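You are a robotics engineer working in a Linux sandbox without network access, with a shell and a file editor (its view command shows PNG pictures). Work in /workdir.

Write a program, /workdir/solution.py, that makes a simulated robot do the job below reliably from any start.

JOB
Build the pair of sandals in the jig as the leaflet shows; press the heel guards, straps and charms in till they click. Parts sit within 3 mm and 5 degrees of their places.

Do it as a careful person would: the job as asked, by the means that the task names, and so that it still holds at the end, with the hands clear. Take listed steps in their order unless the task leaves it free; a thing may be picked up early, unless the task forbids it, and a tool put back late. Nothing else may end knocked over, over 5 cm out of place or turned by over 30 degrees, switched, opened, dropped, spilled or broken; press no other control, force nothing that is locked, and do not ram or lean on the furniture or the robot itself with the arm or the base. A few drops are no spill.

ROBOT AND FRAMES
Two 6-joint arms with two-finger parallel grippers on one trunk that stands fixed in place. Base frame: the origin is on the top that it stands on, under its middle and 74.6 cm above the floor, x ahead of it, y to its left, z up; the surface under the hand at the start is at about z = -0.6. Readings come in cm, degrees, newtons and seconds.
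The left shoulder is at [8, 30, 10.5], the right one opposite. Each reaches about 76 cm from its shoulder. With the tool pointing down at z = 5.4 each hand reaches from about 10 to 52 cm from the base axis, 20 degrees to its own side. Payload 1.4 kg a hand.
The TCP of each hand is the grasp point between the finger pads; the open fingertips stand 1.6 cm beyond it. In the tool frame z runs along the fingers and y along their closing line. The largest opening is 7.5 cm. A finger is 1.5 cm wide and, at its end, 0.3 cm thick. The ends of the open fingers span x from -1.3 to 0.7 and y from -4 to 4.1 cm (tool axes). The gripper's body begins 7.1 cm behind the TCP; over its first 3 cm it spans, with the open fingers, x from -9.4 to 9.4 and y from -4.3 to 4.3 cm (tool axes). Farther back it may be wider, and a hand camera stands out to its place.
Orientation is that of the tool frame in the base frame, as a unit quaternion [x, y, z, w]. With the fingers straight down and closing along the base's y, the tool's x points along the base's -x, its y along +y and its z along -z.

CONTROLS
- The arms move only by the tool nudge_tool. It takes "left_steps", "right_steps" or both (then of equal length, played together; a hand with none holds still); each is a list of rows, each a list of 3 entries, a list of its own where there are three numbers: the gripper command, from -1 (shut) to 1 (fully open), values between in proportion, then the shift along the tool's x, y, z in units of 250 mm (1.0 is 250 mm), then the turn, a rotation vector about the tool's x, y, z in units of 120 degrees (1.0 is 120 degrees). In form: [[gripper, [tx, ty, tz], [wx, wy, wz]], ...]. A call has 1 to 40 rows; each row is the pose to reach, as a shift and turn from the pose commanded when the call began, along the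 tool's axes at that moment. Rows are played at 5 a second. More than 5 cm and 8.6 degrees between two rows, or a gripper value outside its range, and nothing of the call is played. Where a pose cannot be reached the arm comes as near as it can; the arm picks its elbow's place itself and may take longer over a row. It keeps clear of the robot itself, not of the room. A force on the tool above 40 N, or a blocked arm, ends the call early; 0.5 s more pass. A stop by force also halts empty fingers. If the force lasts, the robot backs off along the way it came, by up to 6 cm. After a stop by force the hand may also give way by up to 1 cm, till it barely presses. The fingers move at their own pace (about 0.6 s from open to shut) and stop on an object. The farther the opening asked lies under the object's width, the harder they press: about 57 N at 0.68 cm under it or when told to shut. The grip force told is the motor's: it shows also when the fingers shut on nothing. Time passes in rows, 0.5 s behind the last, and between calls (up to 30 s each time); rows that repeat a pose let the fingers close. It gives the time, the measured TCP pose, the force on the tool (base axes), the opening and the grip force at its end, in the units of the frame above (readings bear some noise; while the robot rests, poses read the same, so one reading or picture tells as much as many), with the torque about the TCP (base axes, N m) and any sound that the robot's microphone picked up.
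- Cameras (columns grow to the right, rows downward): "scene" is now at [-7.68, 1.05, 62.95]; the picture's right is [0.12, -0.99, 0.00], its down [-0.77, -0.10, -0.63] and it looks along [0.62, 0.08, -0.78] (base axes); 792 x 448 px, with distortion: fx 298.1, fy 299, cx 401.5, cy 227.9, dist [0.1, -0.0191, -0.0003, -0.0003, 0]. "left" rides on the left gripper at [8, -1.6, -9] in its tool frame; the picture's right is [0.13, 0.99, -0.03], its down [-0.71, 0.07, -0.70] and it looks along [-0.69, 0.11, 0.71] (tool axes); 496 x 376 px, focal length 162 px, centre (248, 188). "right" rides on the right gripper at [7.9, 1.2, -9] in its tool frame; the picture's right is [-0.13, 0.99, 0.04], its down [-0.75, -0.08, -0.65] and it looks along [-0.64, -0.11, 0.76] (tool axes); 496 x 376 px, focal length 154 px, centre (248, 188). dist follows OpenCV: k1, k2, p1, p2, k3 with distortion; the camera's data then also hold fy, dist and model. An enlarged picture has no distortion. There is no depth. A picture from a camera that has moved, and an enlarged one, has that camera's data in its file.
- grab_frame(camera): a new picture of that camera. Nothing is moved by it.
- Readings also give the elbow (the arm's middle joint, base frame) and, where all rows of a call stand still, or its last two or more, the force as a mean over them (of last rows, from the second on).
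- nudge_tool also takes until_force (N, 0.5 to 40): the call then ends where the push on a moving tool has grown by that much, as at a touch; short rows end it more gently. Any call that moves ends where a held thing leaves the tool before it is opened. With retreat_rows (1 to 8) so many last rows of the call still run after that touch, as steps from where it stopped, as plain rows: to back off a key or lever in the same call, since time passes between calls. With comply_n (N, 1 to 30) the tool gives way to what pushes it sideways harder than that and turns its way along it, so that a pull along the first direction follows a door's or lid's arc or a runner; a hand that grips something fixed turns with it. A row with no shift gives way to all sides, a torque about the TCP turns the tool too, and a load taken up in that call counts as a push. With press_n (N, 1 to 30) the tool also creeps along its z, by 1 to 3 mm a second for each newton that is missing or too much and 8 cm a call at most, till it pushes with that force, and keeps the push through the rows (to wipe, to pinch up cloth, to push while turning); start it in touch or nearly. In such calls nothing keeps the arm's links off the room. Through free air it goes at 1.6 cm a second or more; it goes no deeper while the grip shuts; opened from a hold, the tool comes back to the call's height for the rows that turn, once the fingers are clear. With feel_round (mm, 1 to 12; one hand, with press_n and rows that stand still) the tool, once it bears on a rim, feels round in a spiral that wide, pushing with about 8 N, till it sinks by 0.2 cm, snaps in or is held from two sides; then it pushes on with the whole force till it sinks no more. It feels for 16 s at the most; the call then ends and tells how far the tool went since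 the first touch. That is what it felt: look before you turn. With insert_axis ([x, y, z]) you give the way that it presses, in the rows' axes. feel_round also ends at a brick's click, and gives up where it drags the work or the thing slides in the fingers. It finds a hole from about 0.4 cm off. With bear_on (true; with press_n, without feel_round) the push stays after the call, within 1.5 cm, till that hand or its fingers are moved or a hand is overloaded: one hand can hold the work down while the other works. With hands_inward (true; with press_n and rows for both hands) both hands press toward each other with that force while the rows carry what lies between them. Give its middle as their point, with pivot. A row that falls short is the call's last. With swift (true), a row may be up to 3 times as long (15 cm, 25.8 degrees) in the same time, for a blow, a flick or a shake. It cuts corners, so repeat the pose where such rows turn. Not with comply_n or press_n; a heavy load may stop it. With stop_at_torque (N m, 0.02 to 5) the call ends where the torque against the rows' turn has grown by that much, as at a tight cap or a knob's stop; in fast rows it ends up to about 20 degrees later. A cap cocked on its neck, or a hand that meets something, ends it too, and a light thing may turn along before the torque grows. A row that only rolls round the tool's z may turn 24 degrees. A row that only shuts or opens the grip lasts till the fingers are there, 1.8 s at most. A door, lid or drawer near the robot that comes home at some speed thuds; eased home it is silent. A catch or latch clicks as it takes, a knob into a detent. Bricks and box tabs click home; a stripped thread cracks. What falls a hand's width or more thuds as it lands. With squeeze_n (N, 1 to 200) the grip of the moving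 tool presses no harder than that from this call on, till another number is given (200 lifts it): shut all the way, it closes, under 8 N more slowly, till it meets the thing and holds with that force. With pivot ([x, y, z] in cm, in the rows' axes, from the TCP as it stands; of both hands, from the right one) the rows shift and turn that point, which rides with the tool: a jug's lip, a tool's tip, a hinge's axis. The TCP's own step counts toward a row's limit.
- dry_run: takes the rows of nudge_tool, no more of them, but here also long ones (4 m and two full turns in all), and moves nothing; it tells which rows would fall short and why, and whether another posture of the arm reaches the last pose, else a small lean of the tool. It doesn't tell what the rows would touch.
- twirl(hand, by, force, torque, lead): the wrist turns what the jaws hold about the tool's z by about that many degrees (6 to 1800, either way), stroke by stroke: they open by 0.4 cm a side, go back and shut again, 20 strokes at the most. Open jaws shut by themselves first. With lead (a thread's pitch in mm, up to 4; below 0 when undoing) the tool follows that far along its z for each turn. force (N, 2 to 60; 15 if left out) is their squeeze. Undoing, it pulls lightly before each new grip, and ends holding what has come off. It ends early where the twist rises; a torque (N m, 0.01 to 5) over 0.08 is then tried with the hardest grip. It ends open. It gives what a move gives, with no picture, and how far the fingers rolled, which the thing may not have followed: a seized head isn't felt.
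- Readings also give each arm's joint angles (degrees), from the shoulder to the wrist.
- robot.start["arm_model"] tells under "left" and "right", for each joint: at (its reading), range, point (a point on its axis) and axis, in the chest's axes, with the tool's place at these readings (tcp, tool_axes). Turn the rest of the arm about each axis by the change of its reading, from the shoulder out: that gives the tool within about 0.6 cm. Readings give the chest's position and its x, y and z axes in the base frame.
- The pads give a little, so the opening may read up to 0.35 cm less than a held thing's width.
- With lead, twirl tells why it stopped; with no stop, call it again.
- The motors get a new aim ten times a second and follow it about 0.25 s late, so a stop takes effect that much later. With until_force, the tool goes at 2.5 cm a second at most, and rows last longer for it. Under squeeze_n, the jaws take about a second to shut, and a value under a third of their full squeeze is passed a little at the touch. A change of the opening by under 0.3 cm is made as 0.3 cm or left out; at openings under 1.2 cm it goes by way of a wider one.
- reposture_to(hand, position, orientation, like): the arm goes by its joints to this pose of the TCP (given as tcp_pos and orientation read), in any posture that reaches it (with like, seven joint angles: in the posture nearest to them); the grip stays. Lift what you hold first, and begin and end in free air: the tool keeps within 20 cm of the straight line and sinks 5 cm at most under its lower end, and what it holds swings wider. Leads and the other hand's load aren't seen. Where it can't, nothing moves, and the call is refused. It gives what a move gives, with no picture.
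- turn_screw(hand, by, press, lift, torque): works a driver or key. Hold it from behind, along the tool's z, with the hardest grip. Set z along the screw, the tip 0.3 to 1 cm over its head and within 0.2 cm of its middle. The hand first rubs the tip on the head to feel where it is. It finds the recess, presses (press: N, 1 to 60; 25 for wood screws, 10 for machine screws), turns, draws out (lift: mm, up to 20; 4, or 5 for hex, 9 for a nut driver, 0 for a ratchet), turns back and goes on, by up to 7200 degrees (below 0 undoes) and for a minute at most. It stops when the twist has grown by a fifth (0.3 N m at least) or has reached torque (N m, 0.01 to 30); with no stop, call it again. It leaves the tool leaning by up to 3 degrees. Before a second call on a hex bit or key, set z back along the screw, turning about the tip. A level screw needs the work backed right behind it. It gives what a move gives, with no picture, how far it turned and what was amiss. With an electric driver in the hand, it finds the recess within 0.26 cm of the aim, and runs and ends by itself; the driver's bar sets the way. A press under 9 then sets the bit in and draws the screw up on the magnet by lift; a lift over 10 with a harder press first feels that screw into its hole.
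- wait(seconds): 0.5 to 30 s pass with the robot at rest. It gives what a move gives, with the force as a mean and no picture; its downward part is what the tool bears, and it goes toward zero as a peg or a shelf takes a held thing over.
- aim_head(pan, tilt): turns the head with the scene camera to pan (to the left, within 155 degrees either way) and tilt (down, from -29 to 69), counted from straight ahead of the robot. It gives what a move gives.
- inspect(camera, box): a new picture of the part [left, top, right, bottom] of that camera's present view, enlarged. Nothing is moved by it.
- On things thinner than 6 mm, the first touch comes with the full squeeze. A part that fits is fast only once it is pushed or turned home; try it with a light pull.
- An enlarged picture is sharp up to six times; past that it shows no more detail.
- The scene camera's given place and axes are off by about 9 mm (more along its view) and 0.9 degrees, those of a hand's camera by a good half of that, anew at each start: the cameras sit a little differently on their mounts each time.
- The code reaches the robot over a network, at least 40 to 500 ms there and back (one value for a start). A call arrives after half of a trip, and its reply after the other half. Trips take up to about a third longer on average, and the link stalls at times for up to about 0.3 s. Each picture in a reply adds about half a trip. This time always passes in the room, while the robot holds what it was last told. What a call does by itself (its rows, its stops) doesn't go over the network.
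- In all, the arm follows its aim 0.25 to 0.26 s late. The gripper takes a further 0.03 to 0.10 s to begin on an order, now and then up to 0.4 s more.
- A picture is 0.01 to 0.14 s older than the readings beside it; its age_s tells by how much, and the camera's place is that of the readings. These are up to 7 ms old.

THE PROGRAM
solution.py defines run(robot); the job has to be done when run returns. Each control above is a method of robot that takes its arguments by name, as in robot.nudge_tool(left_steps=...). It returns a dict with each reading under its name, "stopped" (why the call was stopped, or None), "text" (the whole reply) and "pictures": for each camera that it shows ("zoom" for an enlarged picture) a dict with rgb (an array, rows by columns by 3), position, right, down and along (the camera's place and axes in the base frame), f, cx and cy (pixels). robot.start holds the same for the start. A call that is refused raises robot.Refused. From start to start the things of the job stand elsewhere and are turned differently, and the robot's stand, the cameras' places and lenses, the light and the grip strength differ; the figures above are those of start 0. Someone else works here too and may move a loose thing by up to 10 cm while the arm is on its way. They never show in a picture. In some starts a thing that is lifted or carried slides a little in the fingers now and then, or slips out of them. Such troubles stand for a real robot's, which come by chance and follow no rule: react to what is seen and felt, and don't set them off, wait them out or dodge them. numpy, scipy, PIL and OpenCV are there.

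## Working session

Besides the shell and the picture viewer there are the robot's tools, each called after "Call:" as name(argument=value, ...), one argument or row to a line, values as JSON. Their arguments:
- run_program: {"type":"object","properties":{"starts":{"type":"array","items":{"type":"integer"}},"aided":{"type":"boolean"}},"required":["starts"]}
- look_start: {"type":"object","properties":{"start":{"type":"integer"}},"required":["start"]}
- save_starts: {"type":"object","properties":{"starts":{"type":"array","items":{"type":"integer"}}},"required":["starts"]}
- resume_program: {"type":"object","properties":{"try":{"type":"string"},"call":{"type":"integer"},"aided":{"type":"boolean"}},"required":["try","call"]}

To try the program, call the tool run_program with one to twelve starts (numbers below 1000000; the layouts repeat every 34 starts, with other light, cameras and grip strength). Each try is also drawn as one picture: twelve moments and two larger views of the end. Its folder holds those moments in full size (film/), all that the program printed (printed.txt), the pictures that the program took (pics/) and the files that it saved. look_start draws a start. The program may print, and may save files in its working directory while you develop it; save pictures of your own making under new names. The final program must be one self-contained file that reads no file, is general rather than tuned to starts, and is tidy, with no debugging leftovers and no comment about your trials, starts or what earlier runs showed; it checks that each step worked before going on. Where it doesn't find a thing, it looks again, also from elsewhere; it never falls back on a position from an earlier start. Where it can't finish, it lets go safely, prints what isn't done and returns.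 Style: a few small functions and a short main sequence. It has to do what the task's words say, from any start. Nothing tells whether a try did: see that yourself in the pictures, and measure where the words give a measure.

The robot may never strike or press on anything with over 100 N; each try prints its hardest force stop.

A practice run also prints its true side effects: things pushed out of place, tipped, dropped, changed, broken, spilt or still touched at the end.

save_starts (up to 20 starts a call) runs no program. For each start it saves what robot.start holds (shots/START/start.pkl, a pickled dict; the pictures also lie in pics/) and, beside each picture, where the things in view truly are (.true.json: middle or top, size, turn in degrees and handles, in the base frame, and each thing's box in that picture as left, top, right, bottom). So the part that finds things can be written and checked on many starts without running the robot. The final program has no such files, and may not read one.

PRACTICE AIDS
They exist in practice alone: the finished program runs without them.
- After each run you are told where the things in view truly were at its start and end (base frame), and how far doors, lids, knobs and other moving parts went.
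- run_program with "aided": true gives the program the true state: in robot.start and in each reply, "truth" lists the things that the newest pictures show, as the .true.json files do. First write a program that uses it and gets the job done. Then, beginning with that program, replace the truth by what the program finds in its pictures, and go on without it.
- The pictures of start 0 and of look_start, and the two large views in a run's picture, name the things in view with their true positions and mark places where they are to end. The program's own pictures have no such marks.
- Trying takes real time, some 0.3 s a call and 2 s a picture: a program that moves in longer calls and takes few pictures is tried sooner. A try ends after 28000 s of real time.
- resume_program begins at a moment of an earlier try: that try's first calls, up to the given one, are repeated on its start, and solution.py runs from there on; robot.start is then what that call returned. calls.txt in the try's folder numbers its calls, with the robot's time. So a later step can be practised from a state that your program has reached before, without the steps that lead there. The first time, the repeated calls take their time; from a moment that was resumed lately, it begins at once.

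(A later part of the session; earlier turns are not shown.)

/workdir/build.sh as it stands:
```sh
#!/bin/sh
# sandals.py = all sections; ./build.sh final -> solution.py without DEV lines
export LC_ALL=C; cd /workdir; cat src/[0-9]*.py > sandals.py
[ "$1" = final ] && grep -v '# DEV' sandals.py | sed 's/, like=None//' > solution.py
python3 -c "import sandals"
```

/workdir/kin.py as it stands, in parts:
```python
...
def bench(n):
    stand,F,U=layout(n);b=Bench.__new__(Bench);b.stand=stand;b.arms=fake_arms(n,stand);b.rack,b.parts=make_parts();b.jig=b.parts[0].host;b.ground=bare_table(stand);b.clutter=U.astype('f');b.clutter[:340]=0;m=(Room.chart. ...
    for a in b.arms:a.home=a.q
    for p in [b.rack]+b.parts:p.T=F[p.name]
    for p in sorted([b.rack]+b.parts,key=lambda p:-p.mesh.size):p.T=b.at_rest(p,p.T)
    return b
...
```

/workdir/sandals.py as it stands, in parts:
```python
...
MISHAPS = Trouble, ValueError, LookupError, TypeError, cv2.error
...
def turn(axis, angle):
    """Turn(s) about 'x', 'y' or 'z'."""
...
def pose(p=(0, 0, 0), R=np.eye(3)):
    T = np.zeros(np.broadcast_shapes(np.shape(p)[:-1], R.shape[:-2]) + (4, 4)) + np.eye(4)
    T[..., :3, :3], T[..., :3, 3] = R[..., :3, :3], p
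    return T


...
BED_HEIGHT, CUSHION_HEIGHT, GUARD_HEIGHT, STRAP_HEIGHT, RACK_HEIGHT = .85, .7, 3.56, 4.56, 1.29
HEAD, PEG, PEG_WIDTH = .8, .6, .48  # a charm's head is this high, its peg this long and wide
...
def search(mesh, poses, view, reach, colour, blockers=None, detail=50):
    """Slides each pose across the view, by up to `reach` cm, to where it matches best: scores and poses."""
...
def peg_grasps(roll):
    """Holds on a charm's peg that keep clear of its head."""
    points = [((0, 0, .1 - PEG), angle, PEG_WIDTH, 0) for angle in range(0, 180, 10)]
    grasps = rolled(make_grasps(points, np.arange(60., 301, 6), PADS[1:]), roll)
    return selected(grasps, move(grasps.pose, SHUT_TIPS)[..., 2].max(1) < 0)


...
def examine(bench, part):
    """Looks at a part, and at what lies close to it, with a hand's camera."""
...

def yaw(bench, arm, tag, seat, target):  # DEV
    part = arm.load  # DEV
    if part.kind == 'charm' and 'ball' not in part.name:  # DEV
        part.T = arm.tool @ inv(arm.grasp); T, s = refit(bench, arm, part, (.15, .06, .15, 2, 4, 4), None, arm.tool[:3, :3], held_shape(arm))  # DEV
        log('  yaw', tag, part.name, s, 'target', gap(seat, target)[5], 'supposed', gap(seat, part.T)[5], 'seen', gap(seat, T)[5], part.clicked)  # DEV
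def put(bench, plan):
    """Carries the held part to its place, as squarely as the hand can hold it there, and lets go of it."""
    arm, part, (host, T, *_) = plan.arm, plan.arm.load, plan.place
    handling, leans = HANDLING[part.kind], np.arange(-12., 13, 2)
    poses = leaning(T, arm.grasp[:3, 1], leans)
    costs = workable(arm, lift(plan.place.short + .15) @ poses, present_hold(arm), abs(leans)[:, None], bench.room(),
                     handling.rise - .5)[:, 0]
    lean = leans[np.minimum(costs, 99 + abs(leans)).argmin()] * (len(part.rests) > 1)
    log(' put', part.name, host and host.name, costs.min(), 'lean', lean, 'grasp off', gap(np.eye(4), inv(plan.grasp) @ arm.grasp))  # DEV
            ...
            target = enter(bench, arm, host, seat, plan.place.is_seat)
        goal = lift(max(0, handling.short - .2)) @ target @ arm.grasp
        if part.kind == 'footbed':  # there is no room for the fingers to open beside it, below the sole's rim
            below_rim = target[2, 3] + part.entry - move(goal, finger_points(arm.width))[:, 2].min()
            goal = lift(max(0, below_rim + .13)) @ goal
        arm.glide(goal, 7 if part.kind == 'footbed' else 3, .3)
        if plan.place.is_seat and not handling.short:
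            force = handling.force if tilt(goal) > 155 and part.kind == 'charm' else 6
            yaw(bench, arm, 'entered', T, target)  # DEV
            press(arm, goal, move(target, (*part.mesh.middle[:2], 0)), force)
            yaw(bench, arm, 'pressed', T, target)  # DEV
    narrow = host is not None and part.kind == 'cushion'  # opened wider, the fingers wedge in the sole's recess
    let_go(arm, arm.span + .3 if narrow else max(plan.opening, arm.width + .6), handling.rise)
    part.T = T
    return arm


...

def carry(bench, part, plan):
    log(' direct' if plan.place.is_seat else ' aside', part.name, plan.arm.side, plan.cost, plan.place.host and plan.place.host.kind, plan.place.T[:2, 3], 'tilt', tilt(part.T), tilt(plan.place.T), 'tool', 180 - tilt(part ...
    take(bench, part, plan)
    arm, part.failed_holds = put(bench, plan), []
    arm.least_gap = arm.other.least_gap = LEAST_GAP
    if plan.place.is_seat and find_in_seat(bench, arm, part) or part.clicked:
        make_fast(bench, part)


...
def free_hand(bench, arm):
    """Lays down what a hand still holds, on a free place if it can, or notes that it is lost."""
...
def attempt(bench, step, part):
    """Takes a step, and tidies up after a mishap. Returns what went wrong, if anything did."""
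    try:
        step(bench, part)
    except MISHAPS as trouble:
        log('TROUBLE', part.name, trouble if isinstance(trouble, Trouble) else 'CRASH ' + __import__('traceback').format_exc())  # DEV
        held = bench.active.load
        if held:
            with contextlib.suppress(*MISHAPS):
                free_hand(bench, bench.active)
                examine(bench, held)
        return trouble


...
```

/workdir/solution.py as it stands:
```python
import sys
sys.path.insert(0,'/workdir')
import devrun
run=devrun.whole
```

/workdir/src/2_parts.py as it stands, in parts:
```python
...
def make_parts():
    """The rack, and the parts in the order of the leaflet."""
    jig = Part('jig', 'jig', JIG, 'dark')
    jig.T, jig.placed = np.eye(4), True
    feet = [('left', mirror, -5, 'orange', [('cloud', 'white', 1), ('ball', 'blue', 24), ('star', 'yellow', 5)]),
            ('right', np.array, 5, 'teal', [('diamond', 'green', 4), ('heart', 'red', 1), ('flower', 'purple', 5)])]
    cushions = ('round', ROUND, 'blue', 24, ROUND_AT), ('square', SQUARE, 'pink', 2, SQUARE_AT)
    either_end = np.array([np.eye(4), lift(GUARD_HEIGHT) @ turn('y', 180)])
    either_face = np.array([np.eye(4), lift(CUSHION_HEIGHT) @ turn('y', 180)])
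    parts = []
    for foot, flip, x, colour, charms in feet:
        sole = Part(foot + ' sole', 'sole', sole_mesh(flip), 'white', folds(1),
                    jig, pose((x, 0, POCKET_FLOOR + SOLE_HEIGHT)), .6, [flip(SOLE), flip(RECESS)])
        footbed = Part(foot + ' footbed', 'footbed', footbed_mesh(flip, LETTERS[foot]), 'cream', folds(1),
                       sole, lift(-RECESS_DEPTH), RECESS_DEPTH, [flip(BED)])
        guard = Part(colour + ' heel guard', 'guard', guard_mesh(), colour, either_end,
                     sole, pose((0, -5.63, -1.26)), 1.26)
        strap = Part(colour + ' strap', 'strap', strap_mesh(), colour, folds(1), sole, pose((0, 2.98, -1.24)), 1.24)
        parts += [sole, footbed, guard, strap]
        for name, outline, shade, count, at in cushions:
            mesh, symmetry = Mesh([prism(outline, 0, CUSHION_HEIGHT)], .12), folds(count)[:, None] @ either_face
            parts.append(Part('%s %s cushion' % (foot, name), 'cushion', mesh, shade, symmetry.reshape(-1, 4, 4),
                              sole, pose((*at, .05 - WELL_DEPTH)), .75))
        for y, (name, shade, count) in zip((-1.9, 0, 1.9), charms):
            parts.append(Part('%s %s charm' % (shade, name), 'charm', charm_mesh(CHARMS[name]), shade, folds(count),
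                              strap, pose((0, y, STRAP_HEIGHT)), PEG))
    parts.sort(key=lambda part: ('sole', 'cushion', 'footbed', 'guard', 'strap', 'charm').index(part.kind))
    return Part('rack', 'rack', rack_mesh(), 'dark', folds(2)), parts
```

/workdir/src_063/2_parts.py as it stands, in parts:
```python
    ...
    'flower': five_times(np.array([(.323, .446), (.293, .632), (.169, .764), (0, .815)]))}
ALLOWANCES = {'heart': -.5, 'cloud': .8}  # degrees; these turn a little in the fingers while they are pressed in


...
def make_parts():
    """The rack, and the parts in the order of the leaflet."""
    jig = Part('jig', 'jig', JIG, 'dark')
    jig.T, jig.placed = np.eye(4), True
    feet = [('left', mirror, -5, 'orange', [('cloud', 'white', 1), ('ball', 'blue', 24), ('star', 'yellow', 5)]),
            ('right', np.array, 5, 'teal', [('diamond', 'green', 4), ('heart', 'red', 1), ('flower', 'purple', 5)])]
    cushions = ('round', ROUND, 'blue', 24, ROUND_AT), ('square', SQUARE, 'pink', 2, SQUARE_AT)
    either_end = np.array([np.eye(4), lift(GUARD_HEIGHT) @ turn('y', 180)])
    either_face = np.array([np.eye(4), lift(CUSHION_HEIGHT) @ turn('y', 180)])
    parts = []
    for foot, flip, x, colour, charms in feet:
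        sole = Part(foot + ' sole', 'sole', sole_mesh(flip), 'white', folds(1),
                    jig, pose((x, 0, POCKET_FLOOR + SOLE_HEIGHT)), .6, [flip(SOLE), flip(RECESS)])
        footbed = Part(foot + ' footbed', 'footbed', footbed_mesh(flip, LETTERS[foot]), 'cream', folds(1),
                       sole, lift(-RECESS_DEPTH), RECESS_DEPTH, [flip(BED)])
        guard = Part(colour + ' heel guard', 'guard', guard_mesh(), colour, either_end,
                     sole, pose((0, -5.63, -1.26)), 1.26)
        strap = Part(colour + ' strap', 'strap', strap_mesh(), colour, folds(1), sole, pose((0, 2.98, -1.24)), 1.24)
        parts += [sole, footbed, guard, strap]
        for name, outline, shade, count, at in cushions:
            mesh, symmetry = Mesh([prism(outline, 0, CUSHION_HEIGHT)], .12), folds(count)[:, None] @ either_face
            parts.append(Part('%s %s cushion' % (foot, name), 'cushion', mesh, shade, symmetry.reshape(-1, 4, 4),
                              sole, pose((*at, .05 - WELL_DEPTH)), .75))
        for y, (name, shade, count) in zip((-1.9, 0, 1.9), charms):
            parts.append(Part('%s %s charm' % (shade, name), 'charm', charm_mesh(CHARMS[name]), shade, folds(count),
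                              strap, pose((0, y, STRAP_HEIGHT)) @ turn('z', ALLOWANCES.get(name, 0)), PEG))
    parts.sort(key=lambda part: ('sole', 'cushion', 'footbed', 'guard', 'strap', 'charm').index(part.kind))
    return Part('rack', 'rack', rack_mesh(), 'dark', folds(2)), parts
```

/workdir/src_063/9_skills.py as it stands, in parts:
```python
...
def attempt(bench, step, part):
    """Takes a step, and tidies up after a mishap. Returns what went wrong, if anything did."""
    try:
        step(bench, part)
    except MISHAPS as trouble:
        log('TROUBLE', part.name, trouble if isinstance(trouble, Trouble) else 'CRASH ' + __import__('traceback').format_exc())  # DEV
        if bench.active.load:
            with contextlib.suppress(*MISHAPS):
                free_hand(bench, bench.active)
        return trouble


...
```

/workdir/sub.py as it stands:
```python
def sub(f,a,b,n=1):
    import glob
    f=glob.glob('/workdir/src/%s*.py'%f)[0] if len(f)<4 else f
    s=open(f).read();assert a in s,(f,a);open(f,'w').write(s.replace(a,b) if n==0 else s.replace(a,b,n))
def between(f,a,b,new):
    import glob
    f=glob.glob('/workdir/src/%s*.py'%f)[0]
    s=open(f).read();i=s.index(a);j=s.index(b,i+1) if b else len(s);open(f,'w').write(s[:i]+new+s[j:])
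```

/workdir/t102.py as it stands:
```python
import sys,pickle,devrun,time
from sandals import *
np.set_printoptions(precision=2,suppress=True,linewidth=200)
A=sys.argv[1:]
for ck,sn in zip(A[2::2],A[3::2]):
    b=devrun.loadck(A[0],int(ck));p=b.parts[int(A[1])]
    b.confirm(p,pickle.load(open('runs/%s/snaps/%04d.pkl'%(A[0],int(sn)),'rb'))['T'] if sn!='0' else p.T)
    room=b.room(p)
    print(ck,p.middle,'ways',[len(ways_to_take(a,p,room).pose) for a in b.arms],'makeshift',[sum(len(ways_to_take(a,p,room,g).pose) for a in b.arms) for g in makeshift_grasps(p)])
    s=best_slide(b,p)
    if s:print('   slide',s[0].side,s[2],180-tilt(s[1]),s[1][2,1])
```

View /workdir/v/a.png

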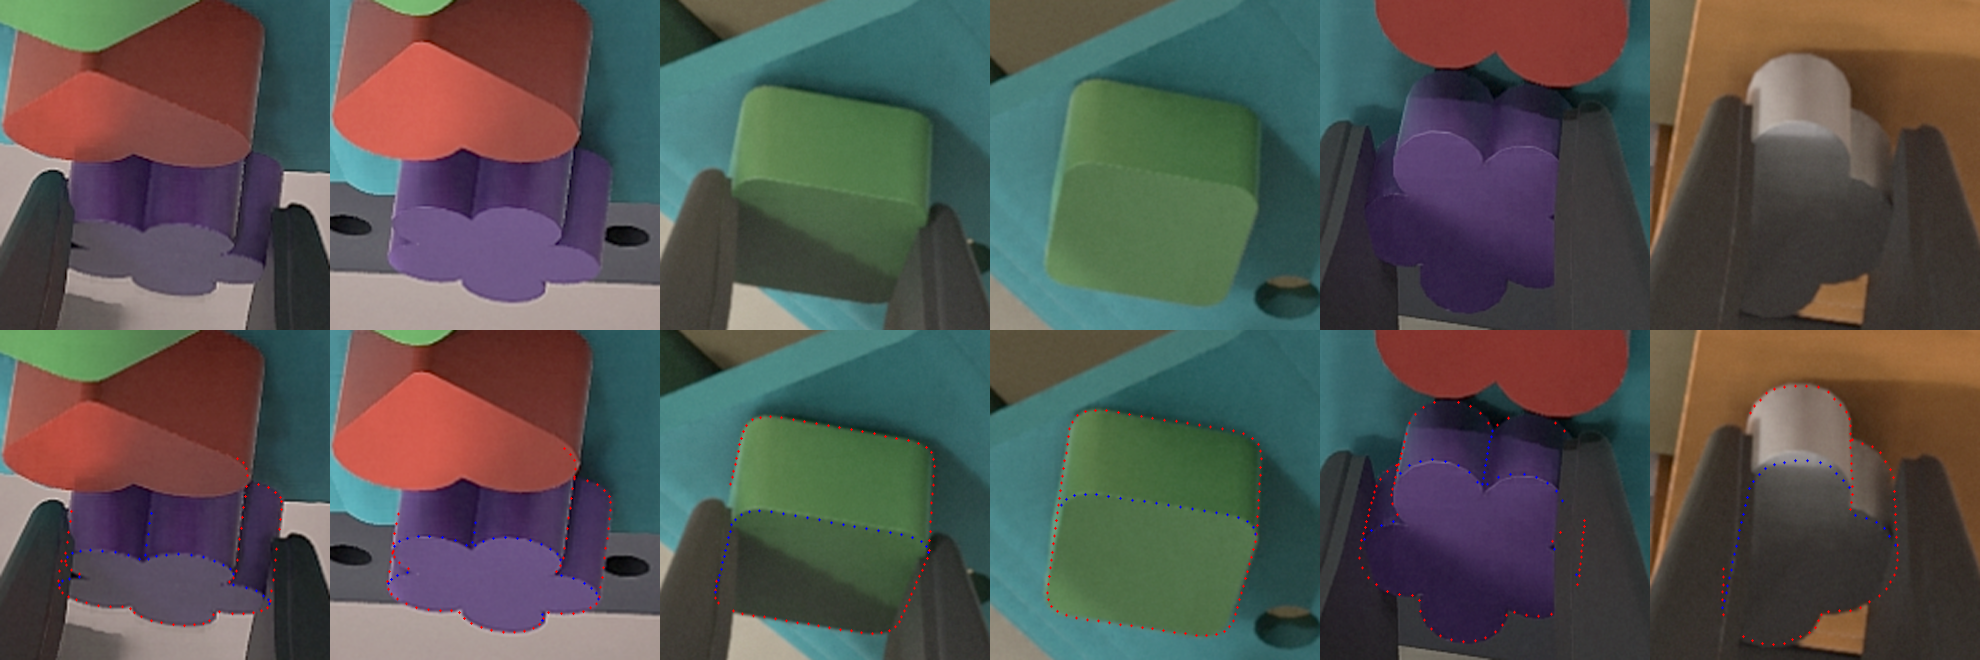

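```bash
cd /workdir; python3 - <<'E'
from sub import *
sub('2_',"""ALLOWANCES = {'heart': -.5, 'cloud': .8}  # degrees; these turn a little in the fingers while they are pressed in
""","")
sub('2_',"""pose((0, y, STRAP_HEIGHT)) @ turn('z', ALLOWANCES.get(name, 0)), PEG))""","""pose((0, y, STRAP_HEIGHT)), PEG))""")
sub('9_',"""        carry(bench, part, plan)
        return True
""","""        carry(bench, part, plan)
        examine(bench, part)
        return True
""")
sub('9_',"""        if bench.active.load:
            with contextlib.suppress(*MISHAPS):
                free_hand(bench, bench.active)
        return trouble
""","""        held = bench.active.load
        if held:
            with contextlib.suppress(*MISHAPS):
                free_hand(bench, bench.active)
                examine(bench, held)
        return trouble
""")
E
./build.sh
W=150 ./L 063_start540 "SLANT\|travelled\|refit\|felt inf\|half_hid" | awk '$1>165&&$1<480' | cut -c1-150
```

```text
170 gripped white cloud width .0 of .48 force 38.7 [.08 .06 .04 .19 -.12 -.07]
172 TROUBLE white cloud the fingers missed the white cloud
175 rec white cloud .63 [-.67 .02 .01 4.42 -.81 5.11] tilt 89.66 low -.05 
175 aside white cloud left 25.37 None [24.25 -16.92] tilt 90.0 90.0 tool 19.0 19.0 pad [-1.15 1.38] w .48 1.08
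181 felt -.1 
187 gripped white cloud width .0 of .48 force 38.6 [-.15 -.03 -.11 -.16 -. .16]
189 TROUBLE white cloud the fingers missed the white cloud
193 rec white cloud .62 [-.24 -.14 .08 4.83 -.83 -1.36] tilt 89.9 low -.08 
193 aside white cloud left 22.91 None [23.49 -16.35] tilt 90.0 90.0 tool 19.0 19.0 pad [1.25 1.38] w .48 1.08
200 felt -.14 BLIND
206 gripped white cloud width .0 of .48 force 38.8 [-.02 -.02 . -.04 .1 .02]
208 TROUBLE white cloud the fingers missed the white cloud
212 rec white cloud .57 [-1.15 .4 .59 -76.41 10.17 13.05] tilt 87.3 low .02 
212 aside white cloud left 27.4 None [-28.58 -13.22] tilt 87.3 90.0 tool 37.75 28.87 pad [.08 1.31] w 1.4 2.5
218 felt -.15 BLIND
224 gripped white cloud width .67 of 1.4 force 50.0 [-. .01 .01 .02 -. .]
226 TROUBLE white cloud the fingers missed the white cloud
226 == yellow star real 397 cpu 46
226 aside yellow star left 12.83 None [-30.92 -14.98] tilt .0 .0 tool 36.0 36.0 pad [.14 1.28] w 1.6 2.7
233 felt -.16 
236 gripped yellow star width 1.45 of 1.6 force 50.6 [-.07 .01 .03 .02 -. .06]
238 put yellow star None .78 lean .0 grasp off [-.02 -.06 -.12 -.83 -.19 -1.26]
245 == white cloud real 426 cpu 48
249 rec white cloud .71 [.18 .49 -.18 -4.84 -4.66 -1.49] tilt 91.91 low -.34 
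249 aside white cloud left 30.98 None [-19.51 -4.51] tilt 91.91 90.0 tool 38.83 22.87 pad [.08 1.31] w 1.4 2.5
255 felt -.17 BLIND
259 gripped white cloud width .67 of 1.4 force 50.2 [-.05 .01 . . -.02 .04]
261 TROUBLE white cloud the fingers missed the white cloud
263 rec white cloud .76 [.23 .44 -.43 87.2 3.26 2.99] tilt 89.78 low -.21 
263 shove white cloud left [1.6 23.95 .64] [-6.22 -6.22 .] 32.19 side -.47 axis .73
270 slide felt -.11 tip -.11
277 rec white cloud .17 [-.37 -1.95 .68 97.92 -49.38 102.55] tilt 174.0 low .2 
278 rec white cloud .7 [.62 -2.42 -.02 -.76 -1.12 19.25] tilt 89.94 low -.11 
278 aside white cloud left 19.57 None [23.85 -16.93] tilt 90.0 90.0 tool 15.57 15.57 pad [-1.14 1.21] w .48 1.58
284 felt -.06 
290 gripped white cloud width .0 of .48 force 38.6 [.15 .2 .31 .54 -.1 -.16]
292 TROUBLE white cloud the fingers missed the white cloud
297 rec white cloud .63 [-1.94 -.75 -.5 8.09 1.95 -10.12] tilt 90.1 low -.31 
297 aside white cloud left 21.78 None [26.21 -17.44] tilt 90.1 90.0 tool 24.11 18.0 pad [.07 1.33] w 1.4 2.5
303 felt -.14 
304 TROUBLE white cloud the white cloud has moved
308 rec white cloud .62 [-.03 -.27 -.1 -3.77 -1.26 .65] tilt 90.71 low -.06 
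308 aside white cloud left 19.48 None [25.97 -15.38] tilt 90.0 90.0 tool 10.0 10.0 pad [-1.15 1.39] w .48 1.58
317 felt -.11 BLIND
320 gripped white cloud width .0 of .48 force 38.7 [-.04 .03 .03 .06 -. -.03]
322 TROUBLE white cloud the fingers missed the white cloud
328 rec white cloud .64 [-.66 -.25 . 2.29 -.76 .54] tilt 90.51 low -.11 
328 shove white cloud left [-1.65 19.23 .57] [-2.7 -.72 .] 25.14 side -.14 axis 1.0
337 slide felt -.17 tip -.17
343 rec white cloud .63 [.3 .18 -.08 1.1 .4 -6.91] tilt 89.4 low -.11 
343 aside white cloud left 26.17 None [24.16 -18.17] tilt 90.0 90.0 tool 10.8 10.8 pad [-1.15 1.47] w .48 1.08
350 felt -.12 
353 gripped white cloud width .0 of .48 force 38.9 [. -.06 -.05 -.14 -. -.]
355 TROUBLE white cloud the fingers missed the white cloud
360 rec white cloud .23 [-.75 -1.53 -1.06 -65.17 26.92 42.43] tilt 42.2 low -1.33 
364 rec white cloud .02 [-.86 -1.61 .07 3.87 -4.71 -5.11] tilt 94.21 low -.2 
368 rec white cloud -.0 [1.67 -2.18 .56 -79.33 -6.85 77.27] tilt 46.41 low .23 
368 TROUBLE white cloud the white cloud is not where it was seen
372 look_over [-3.57 18.9 .] []
374 rec white cloud .36 [.69 .39 1.28 -10.34 -81.57 6.06] tilt 94.26 low 1.02 
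376 rec white cloud .26 [-.04 -.47 -.08 -167.97 11.31 -63.57] tilt 88.64 low .08 
378 rec white cloud .43 [-.43 -.65 .82 70. -2.63 -161.06] tilt 91.13 low .85 
378 TROUBLE white cloud the white cloud is not where it was seen
380 rec white cloud .57 [-.32 .06 -.07 .51 -.06 23.33] tilt 179.66 low -.17 
382 rec orange strap .92 [.41 -.46 .53 -.54 -.25 .19] tilt .18 low .01 
382 aside orange strap left 5.97 None [25.96 -15.74] tilt .0 .0 tool 6.0 6.0 pad [.13 1.42] w 5.6 6.7
390 gripped orange strap width 3.34 of 5.6 force 5.0 [-.18 -.11 -.06 -.06 -.02 .24]
392 put orange strap None .06 lean .0 grasp off [.06 -.02 .08 .58 .53 -.38]
397 TROUBLE white cloud no hand gets at the white cloud
401 rec white cloud .59 [-.03 -.12 -.15 -.03 .7 -1.72] tilt 179.3 low -.16 
401 TROUBLE white cloud no hand gets at the white cloud
403 rec white cloud .58 [.03 -.11 -. .5 1.19 1.59] tilt 178.71 low -.01 
403 shove white cloud left [-11.88 24.32 .7] [-.6 -2.22 .] 50.39 side .72 axis .0
406 TROUBLE white cloud the left arm is held up
406 TROUBLE white cloud no hand gets at the white cloud
411 rec white cloud .56 [-. .34 -.16 .69 .37 -.51] tilt 179.21 low -.17 
411 TROUBLE white cloud no hand gets at the white cloud
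414 rec white cloud .64 [.15 -.23 -.06 .2 .88 -1.11] tilt 179.09 low -.07 
414 shove white cloud left [-11.73 24.43 .7] [1.15 -1.99 .] 47.25 side .69 axis .0
424 slide felt -.11 tip -.11
430 rec white cloud .65 [-1.15 -.03 -.01 -.24 .71 -2.9] tilt 179.27 low -.04 
430 aside white cloud left 32.45 None [-17.96 -4.31] tilt 180.0 179.82 tool 42.07 41.93 pad [-.73 1.97] w .48 1.08
439 gripped white cloud width .0 of .48 force 35.9 [-.03 .01 .02 .06 .18 .06]
441 TROUBLE white cloud the fingers missed the white cloud
445 rec white cloud .5 [-.42 .23 -.12 .03 .71 .88] tilt 178.95 low -.08 
445 aside white cloud left 36.76 None [-16.96 -4.97] tilt 180.0 179.82 tool 42.07 41.93 pad [-.73 1.97] w .48 1.08
448 TROUBLE white cloud the left arm is held up
448 shove white cloud left [-12.47 22.96 .7] [1.24 -4.64 .] 39.26 side .61 axis .0
450 TROUBLE white cloud the left arm is held up
450 shove white cloud left [-12.47 22.96 .7] [-.72 -2.7 .] 37.63 side .61 axis .0
459 slide felt -.15 tip -.15
465 rec white cloud .57 [.42 .15 -. -.08 .61 -21.94] tilt 179.16 low -.01 
465 aside white cloud left 33.47 None [-17.09 -3.53] tilt 180.0 179.82 tool 29.68 29.57 pad [-.57 2.09] w .48 1.08
474 gripped white cloud width .29 of .48 force 50.1 [.05 .18 .91 1.02 .66 -.08]
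477 TROUBLE white cloud the white cloud does not sit in the hand as it should
477 put white cloud None 2.02 lean .0 grasp off [. . . . . .]
```

```bash
cd /workdir; cat > t117.py <<'E'
"""outcomes of charm pinches"""
import glob,sys,re,collections
rows=[]
for r in sorted(glob.glob('runs/05[6-9]*')+glob.glob('runs/06*')):
    cur=None
    for l in open(r+'/log.txt'):
        w=l.split()
        if len(w)<4:continue
        if w[2] in('aside','direct') and 'charm' in l:
            m=re.search(r'tilt (\S+) (\S+) tool (\S+) (\S+) pad \[(.*?)\] w (\S+) (\S+)',l)
            cur=dict(run=r[5:8]+'_'+r[-3:],call=w[0],name=w[4],tilt=float(m[1]),tool=float(m[3]),pad=m[5],w=float(m[6]),op=float(m[7]),res='-',got=None);rows.append(cur)
        elif w[2] in('aside','direct','=='):cur=None
        elif cur and w[2]=='gripped' and cur['got'] is None:cur['got']=float(w[7]);cur['res']='ok'
        elif cur and w[2]=='TROUBLE':cur['res']=' '.join(w[6:]).replace(' charm','')[-28:];cur=None
if __name__=='__main__':
    for c in rows:
        if c['w']==.48 and c['got'] is not None:print(*c.values())
    by=collections.defaultdict(collections.Counter)
    for c in rows:
        if c['got'] is not None:
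            kind='peg' if c['w']==.48 else 'end' if c['w']==1.4 else 'side'
            by[kind,c['name'] if kind!='peg' else '','up' if c['tilt']<10 else 'lean' if c['tilt']<70 else 'side' if c['tilt']<135 else 'down'][c['res']=='ok']+=1
    for k in sorted(by):print(*k,'ok',by[k][True],'bad',by[k][False])
E
python3 t117.py
```

```text
Traceback (most recent call last):
  File "/workdir/t117.py", line 6, in <module>
    for l in open(r+'/log.txt'):
             ~~~~^^^^^^^^^^^^^^
FileNotFoundError: [Errno 2] No such file or directory: 'runs/061_start432/log.txt'
```

```bash
cd /workdir; sed -i "s|glob.glob('runs/06\*')|glob.glob('runs/06[02-9]*')|" t117.py; python3 t117.py
```

```text
060_384 137 heart 90.0 26.66 1.24 1.2  0.48 1.58 ok 0.31
060_394 160 diamond 180.0 12.0 0.22 2.21 0.48 1.58 ok 0.3
060_404 147 cloud 90.0 19.0 1.25 1.38 0.48 1.08 ok 0.3
062_478 224 star 180.0 42.0 0.97 2.   0.48 1.58 ngers missed the yellow star 1.52
062_478 239 star 180.0 42.0 0.97 2.   0.48 1.58 ngers missed the yellow star 0.0
062_479 1063 cloud 89.64 28.06 -1.14  1.53 0.48 1.08 ok 0.29
062_505 255 cloud 90.0 11.65 1.25 1.47 0.48 1.08 ngers missed the white cloud 0.0
062_506 137 cloud 90.0 19.0 -1.15  1.38 0.48 1.08 ngers missed the white cloud 0.0
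063_519 157 cloud 90.0 18.0 1.22 1.12 0.48 1.58 ok 0.29
063_540 156 cloud 90.0 19.0 -1.15  1.38 0.48 1.08 ngers missed the white cloud 0.0
063_540 175 cloud 90.0 19.0 -1.15  1.38 0.48 1.08 ngers missed the white cloud 0.0
063_540 193 cloud 90.0 19.0 1.25 1.38 0.48 1.08 ngers missed the white cloud 0.0
063_540 278 cloud 90.0 15.57 -1.14  1.21 0.48 1.58 ngers missed the white cloud 0.0
063_540 308 cloud 90.0 10.0 -1.15  1.39 0.48 1.58 ngers missed the white cloud 0.0
063_540 343 cloud 90.0 10.8 -1.15  1.47 0.48 1.08 ngers missed the white cloud 0.0
063_540 430 cloud 180.0 42.07 -0.73  1.97 0.48 1.08 ngers missed the white cloud 0.0
063_540 465 cloud 180.0 29.68 -0.57  2.09 0.48 1.08 sit in the hand as it should 0.29
063_543 194 cloud 90.0 26.81 -1.08  1.04 0.48 1.08 ngers missed the white cloud 0.0
063_543 238 cloud 90.0 18.0 -1.15  1.29 0.48 1.08 ngers missed the white cloud 0.0
063_543 253 cloud 90.0 18.0 -1.15  1.29 0.48 1.08 ngers missed the white cloud 0.0
end cloud side ok 7 bad 3
end diamond side ok 2 bad 0
end flower side ok 1 bad 0
end heart side ok 6 bad 1
peg  down ok 1 bad 4
peg  side ok 4 bad 11
side ball down ok 5 bad 0
side ball lean ok 6 bad 0
side ball side ok 4 bad 0
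side ball up ok 98 bad 1
side cloud down ok 3 bad 0
side cloud lean ok 9 bad 0
side cloud side ok 137 bad 22
side cloud up ok 59 bad 0
side diamond down ok 2 bad 0
side diamond lean ok 23 bad 4
side diamond side ok 27 bad 0
side diamond up ok 70 bad 1
side flower down ok 6 bad 0
side flower lean ok 21 bad 1
side flower side ok 10 bad 0
side flower up ok 90 bad 2
side heart down ok 3 bad 0
side heart lean ok 73 bad 0
side heart side ok 74 bad 3
side star lean ok 15 bad 1
side star side ok 11 bad 1
side star up ok 83 bad 3
```

```bash
cd /workdir; python3 - <<'E'
from t117 import *
for c in rows:
    if c['got'] is not None and c['w']!=.48 and c['res']!='ok':print(*c.values())
by=collections.defaultdict(collections.Counter)
for c in rows:
    if c['got'] is not None and c['name']=='cloud' and c['tilt']>70:by[c['w']][c['res']=='ok']+=1
print({k:(v[True],v[False]) for k,v in sorted(by.items())})
E
```

```text
056_239 477 heart 90.0 0.0 0.65 1.22 1.64 2.74 arm fell short 1.47
056_249 245 star 90.0 36.96 0.63 1.48 1.65 2.75 ngers missed the yellow star 0.0
056_249 1323 heart 90.0 0.0 0.52 1.22 1.64 2.74 hand gets at the right sole 1.48
056_261 810 cloud 88.98 35.04 0.16 1.4  1.48 2.58 ngers missed the white cloud 0.0
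056_263 1011 diamond 47.4 41.4 0.04 1.56 1.37 2.47 n diamond is not in its seat 1.22
056_267 1172 diamond 47.4 41.4 0.04 1.56 1.37 2.47 n diamond is not in its seat 1.25
056_267 1300 diamond 47.4 29.4 0.47 1.6  1.37 2.47 eal strap has left its place 1.22
056_268 922 cloud 90.0 42.0 0.15 1.47 1.8 2.9 ngers missed the white cloud 0.0
056_271 239 cloud 90.0 12.0 -0.4   1.26 1.8 2.9 and gets at the orange strap 1.65
057_273 244 cloud 90.0 0.0 0.19 1.23 1.8 2.9 ngers missed the white cloud 0.0
057_281 184 cloud 90.0 0.0 0.28 1.28 1.8 2.9 pose is now the measured one 1.63
057_293 773 cloud 90.0 0.0 -0.42  1.28 1.8 2.9 pose is now the measured one 1.63
057_301 174 flower 0.0 24.0 0.12 1.42 1.53 2.63 sit in the hand as it should 1.4
057_304 191 star 0.0 44.71 0.4  1.47 1.65 2.75 ngers missed the yellow star 0.0
058_306 950 cloud 90.0 6.0 0.18 1.22 1.8 2.9 pose is now the measured one 1.63
058_307 137 cloud 90.0 0.0 0.52 1.28 1.8 2.4 ngers missed the white cloud 0.0
058_307 154 cloud 90.0 0.0 0.65 1.28 1.8 2.4 ngers missed the white cloud 0.0
058_307 175 cloud 90.0 12.0 0.5  1.26 1.8 2.4 ngers missed the white cloud 0.0
058_307 199 cloud 90.0 0.0 0.28 1.28 1.8 2.9 ngers missed the white cloud 0.0
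058_314 176 cloud 90.0 12.0 0.27 1.3  1.8 2.9 rap is not where it was seen 1.64
058_315 130 ball 0.0 6.0 0.08 1.29 1.56 2.66 oud is not where it was seen 1.41
058_317 195 star 0.0 33.43 0.23 1.49 1.65 2.25 ngers missed the yellow star 0.0
058_322 1182 cloud 90.0 42.0 0.15 1.47 1.8 2.9 pose is now the measured one 1.62
058_322 1246 cloud 89.56 19.64 0.52 1.49 1.76 2.36 ngers missed the white cloud 0.0
058_322 1259 cloud 89.89 17.92 0.18 1.22 1.48 2.58 sit in the hand as it should 0.99
058_335 175 heart 90.0 0.0 0.07 1.29 1.4 2.5 sit in the hand as it should 1.29
058_338 213 star 0.0 42.35 0.47 1.46 1.6 2.7 ngers missed the yellow star 0.0
058_338 952 heart 90.0 31.87 -0.27  1.52 1.5 2.6 pose is now the measured one 1.33
059_345 1073 cloud 88.38 16.26 0.08 1.33 1.4 2.5 sit in the hand as it should 1.27
059_351 203 star 45.41 31.22 -0.47  1.52 1.67 2.27 sit in the hand as it should 1.62
060_379 221 flower 0.0 34.09 -0.22  1.43 1.56 2.66 ers missed the purple flower 0.0
060_384 819 cloud 89.52 35.65 0.31 1.4  1.48 2.58 o clear way for the left arm 1.25
060_388 1027 diamond 47.4 17.4 -0.35  1.46 1.37 2.47 n diamond is not in its seat 1.24
060_429 193 diamond 0.0 29.12 0.44 1.26 1.69 2.79 pose is now the measured one 1.66
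062_479 916 cloud 90.0 42.0 0.15 1.47 1.8 2.9 pose is now the measured one 1.62
062_479 1029 cloud 90.0 42.0 0.15 1.47 1.8 2.9 pose is now the measured one 1.62
062_488 822 cloud 87.4 39.44 0.16 1.47 1.8 2.9 ngers missed the white cloud 0.0
062_501 126 flower 45.85 27.55 0.52 1.54 1.53 2.13 ers missed the purple flower 0.0
062_505 942 cloud 89.61 35.67 0.16 1.4  1.48 2.58 ngers missed the white cloud 0.0
062_506 168 cloud 90.0 30.4 0.1  1.47 1.31 2.41 ngers missed the white cloud 0.0
063_535 795 cloud 90.0 42.0 0.15 1.47 1.8 2.9 pose is now the measured one 1.62
063_540 212 cloud 87.3 37.75 0.08 1.31 1.4 2.5 ngers missed the white cloud 0.67
063_540 249 cloud 91.91 38.83 0.08 1.31 1.4 2.5 ngers missed the white cloud 0.67
{0.48: (3, 13), 1.31: (1, 1), 1.37: (1, 0), 1.4: (7, 3), 1.48: (6, 4), 1.76: (1, 1), 1.8: (131, 16)}
```

```bash
cd /workdir; python3 - <<'E'
from sub import *
sub('8_','''    """Holds on a charm's peg that keep clear of its head."""
    points = [((0, 0, .1 - PEG), angle, PEG_WIDTH, 0) for angle in range(0, 180, 10)]
''','''    """Holds on a charm's peg that reach past its tapered end and keep clear of its head."""
    points = [((0, 0, .24 - PEG), angle, PEG_WIDTH, 0) for angle in range(0, 180, 10)]
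''')
between('9_',"def yaw(bench","def put(bench","")
sub('9_',"""            yaw(bench, arm, 'entered', T, target)  # DEV
""","")
sub('9_',"""            yaw(bench, arm, 'pressed', T, target)  # DEV
""","")
E
./build.sh; grep -n "yaw" src/*.py | cut -c1-120; sed -n '/^def put/,+3p' src/9_*.py; export OPENBLAS_NUM_THREADS=1; ls runs/063_start540 | grep ck | head -22 | tr '\n' ' '; python3 t102.py 063_start540 12 172 175 292 308 406 430 2>&1 | grep -v Warn; cat dev_solution.py | head -30; cmp dev_solution.py solution.py
```

```text
src/9_skills.py:86:        log('  yaw', 'seated', part.name, share, 'target', gap(np.eye(4), seen)[5], 'supposed', 0., '
def put(bench, plan):
    """Carries the held part to its place, as squarely as the hand can hold it there, and lets go of it."""
    arm, part, (host, T, *_) = plan.arm, plan.arm.load, plan.place
    handling, leans = HANDLING[part.kind], np.arange(-12., 13, 2)
ck0119.pkl ck0137.pkl ck0156.pkl ck0172.pkl ck0189.pkl ck0208.pkl ck0226.pkl ck0245.pkl ck0261.pkl ck0278.pkl ck0292.pkl ck0304.pkl ck0322.pkl ck0343.pkl ck0355.pkl ck0380.pkl ck0397.pkl ck0401.pkl ck0406.pkl ck0411.pkl ck0430.pkl ck0441.pkl 172 [ 2.94 22.21  0.57] ways [0, 0] makeshift [0, 0, 0, 0, 0, 1, 1, 0, 0, 0, 2, 2, 0, 0, 0, 0, 0, 0, 0, 0, 0, 0]
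   slide left [-7.62 -4.4   0.  ] 35.43422803016901 0.005686814686186768
292 [-0.9  19.31  0.57] ways [0, 0] makeshift [0, 6, 0, 0, 0, 6, 5, 0, 0, 0, 5, 4, 0, 0, 0, 3, 3, 0, 0, 0, 5, 5]
   slide left [-2.7  -0.72  0.  ] 36.4867414436867 0.03460310496788675
406 [-11.91  22.69   0.7 ] ways [0, 0] makeshift [0, 0, 0, 0, 0, 0, 0, 0, 0, 0, 0, 0, 0, 0, 0, 0, 0, 0, 0, 0, 1, 0]
   slide left [-0.  -2.8  0. ] 44.45149025315072 0.6957161184716659
import sys
sys.path.insert(0,'/workdir')
import devrun
run=devrun.whole
```

```bash
cd /workdir; cp -r src src_064; df -h . | tail -1; du -sh runs
```

```text
/dev/vda        252G   26G   56G  32% /
23G	runs
```

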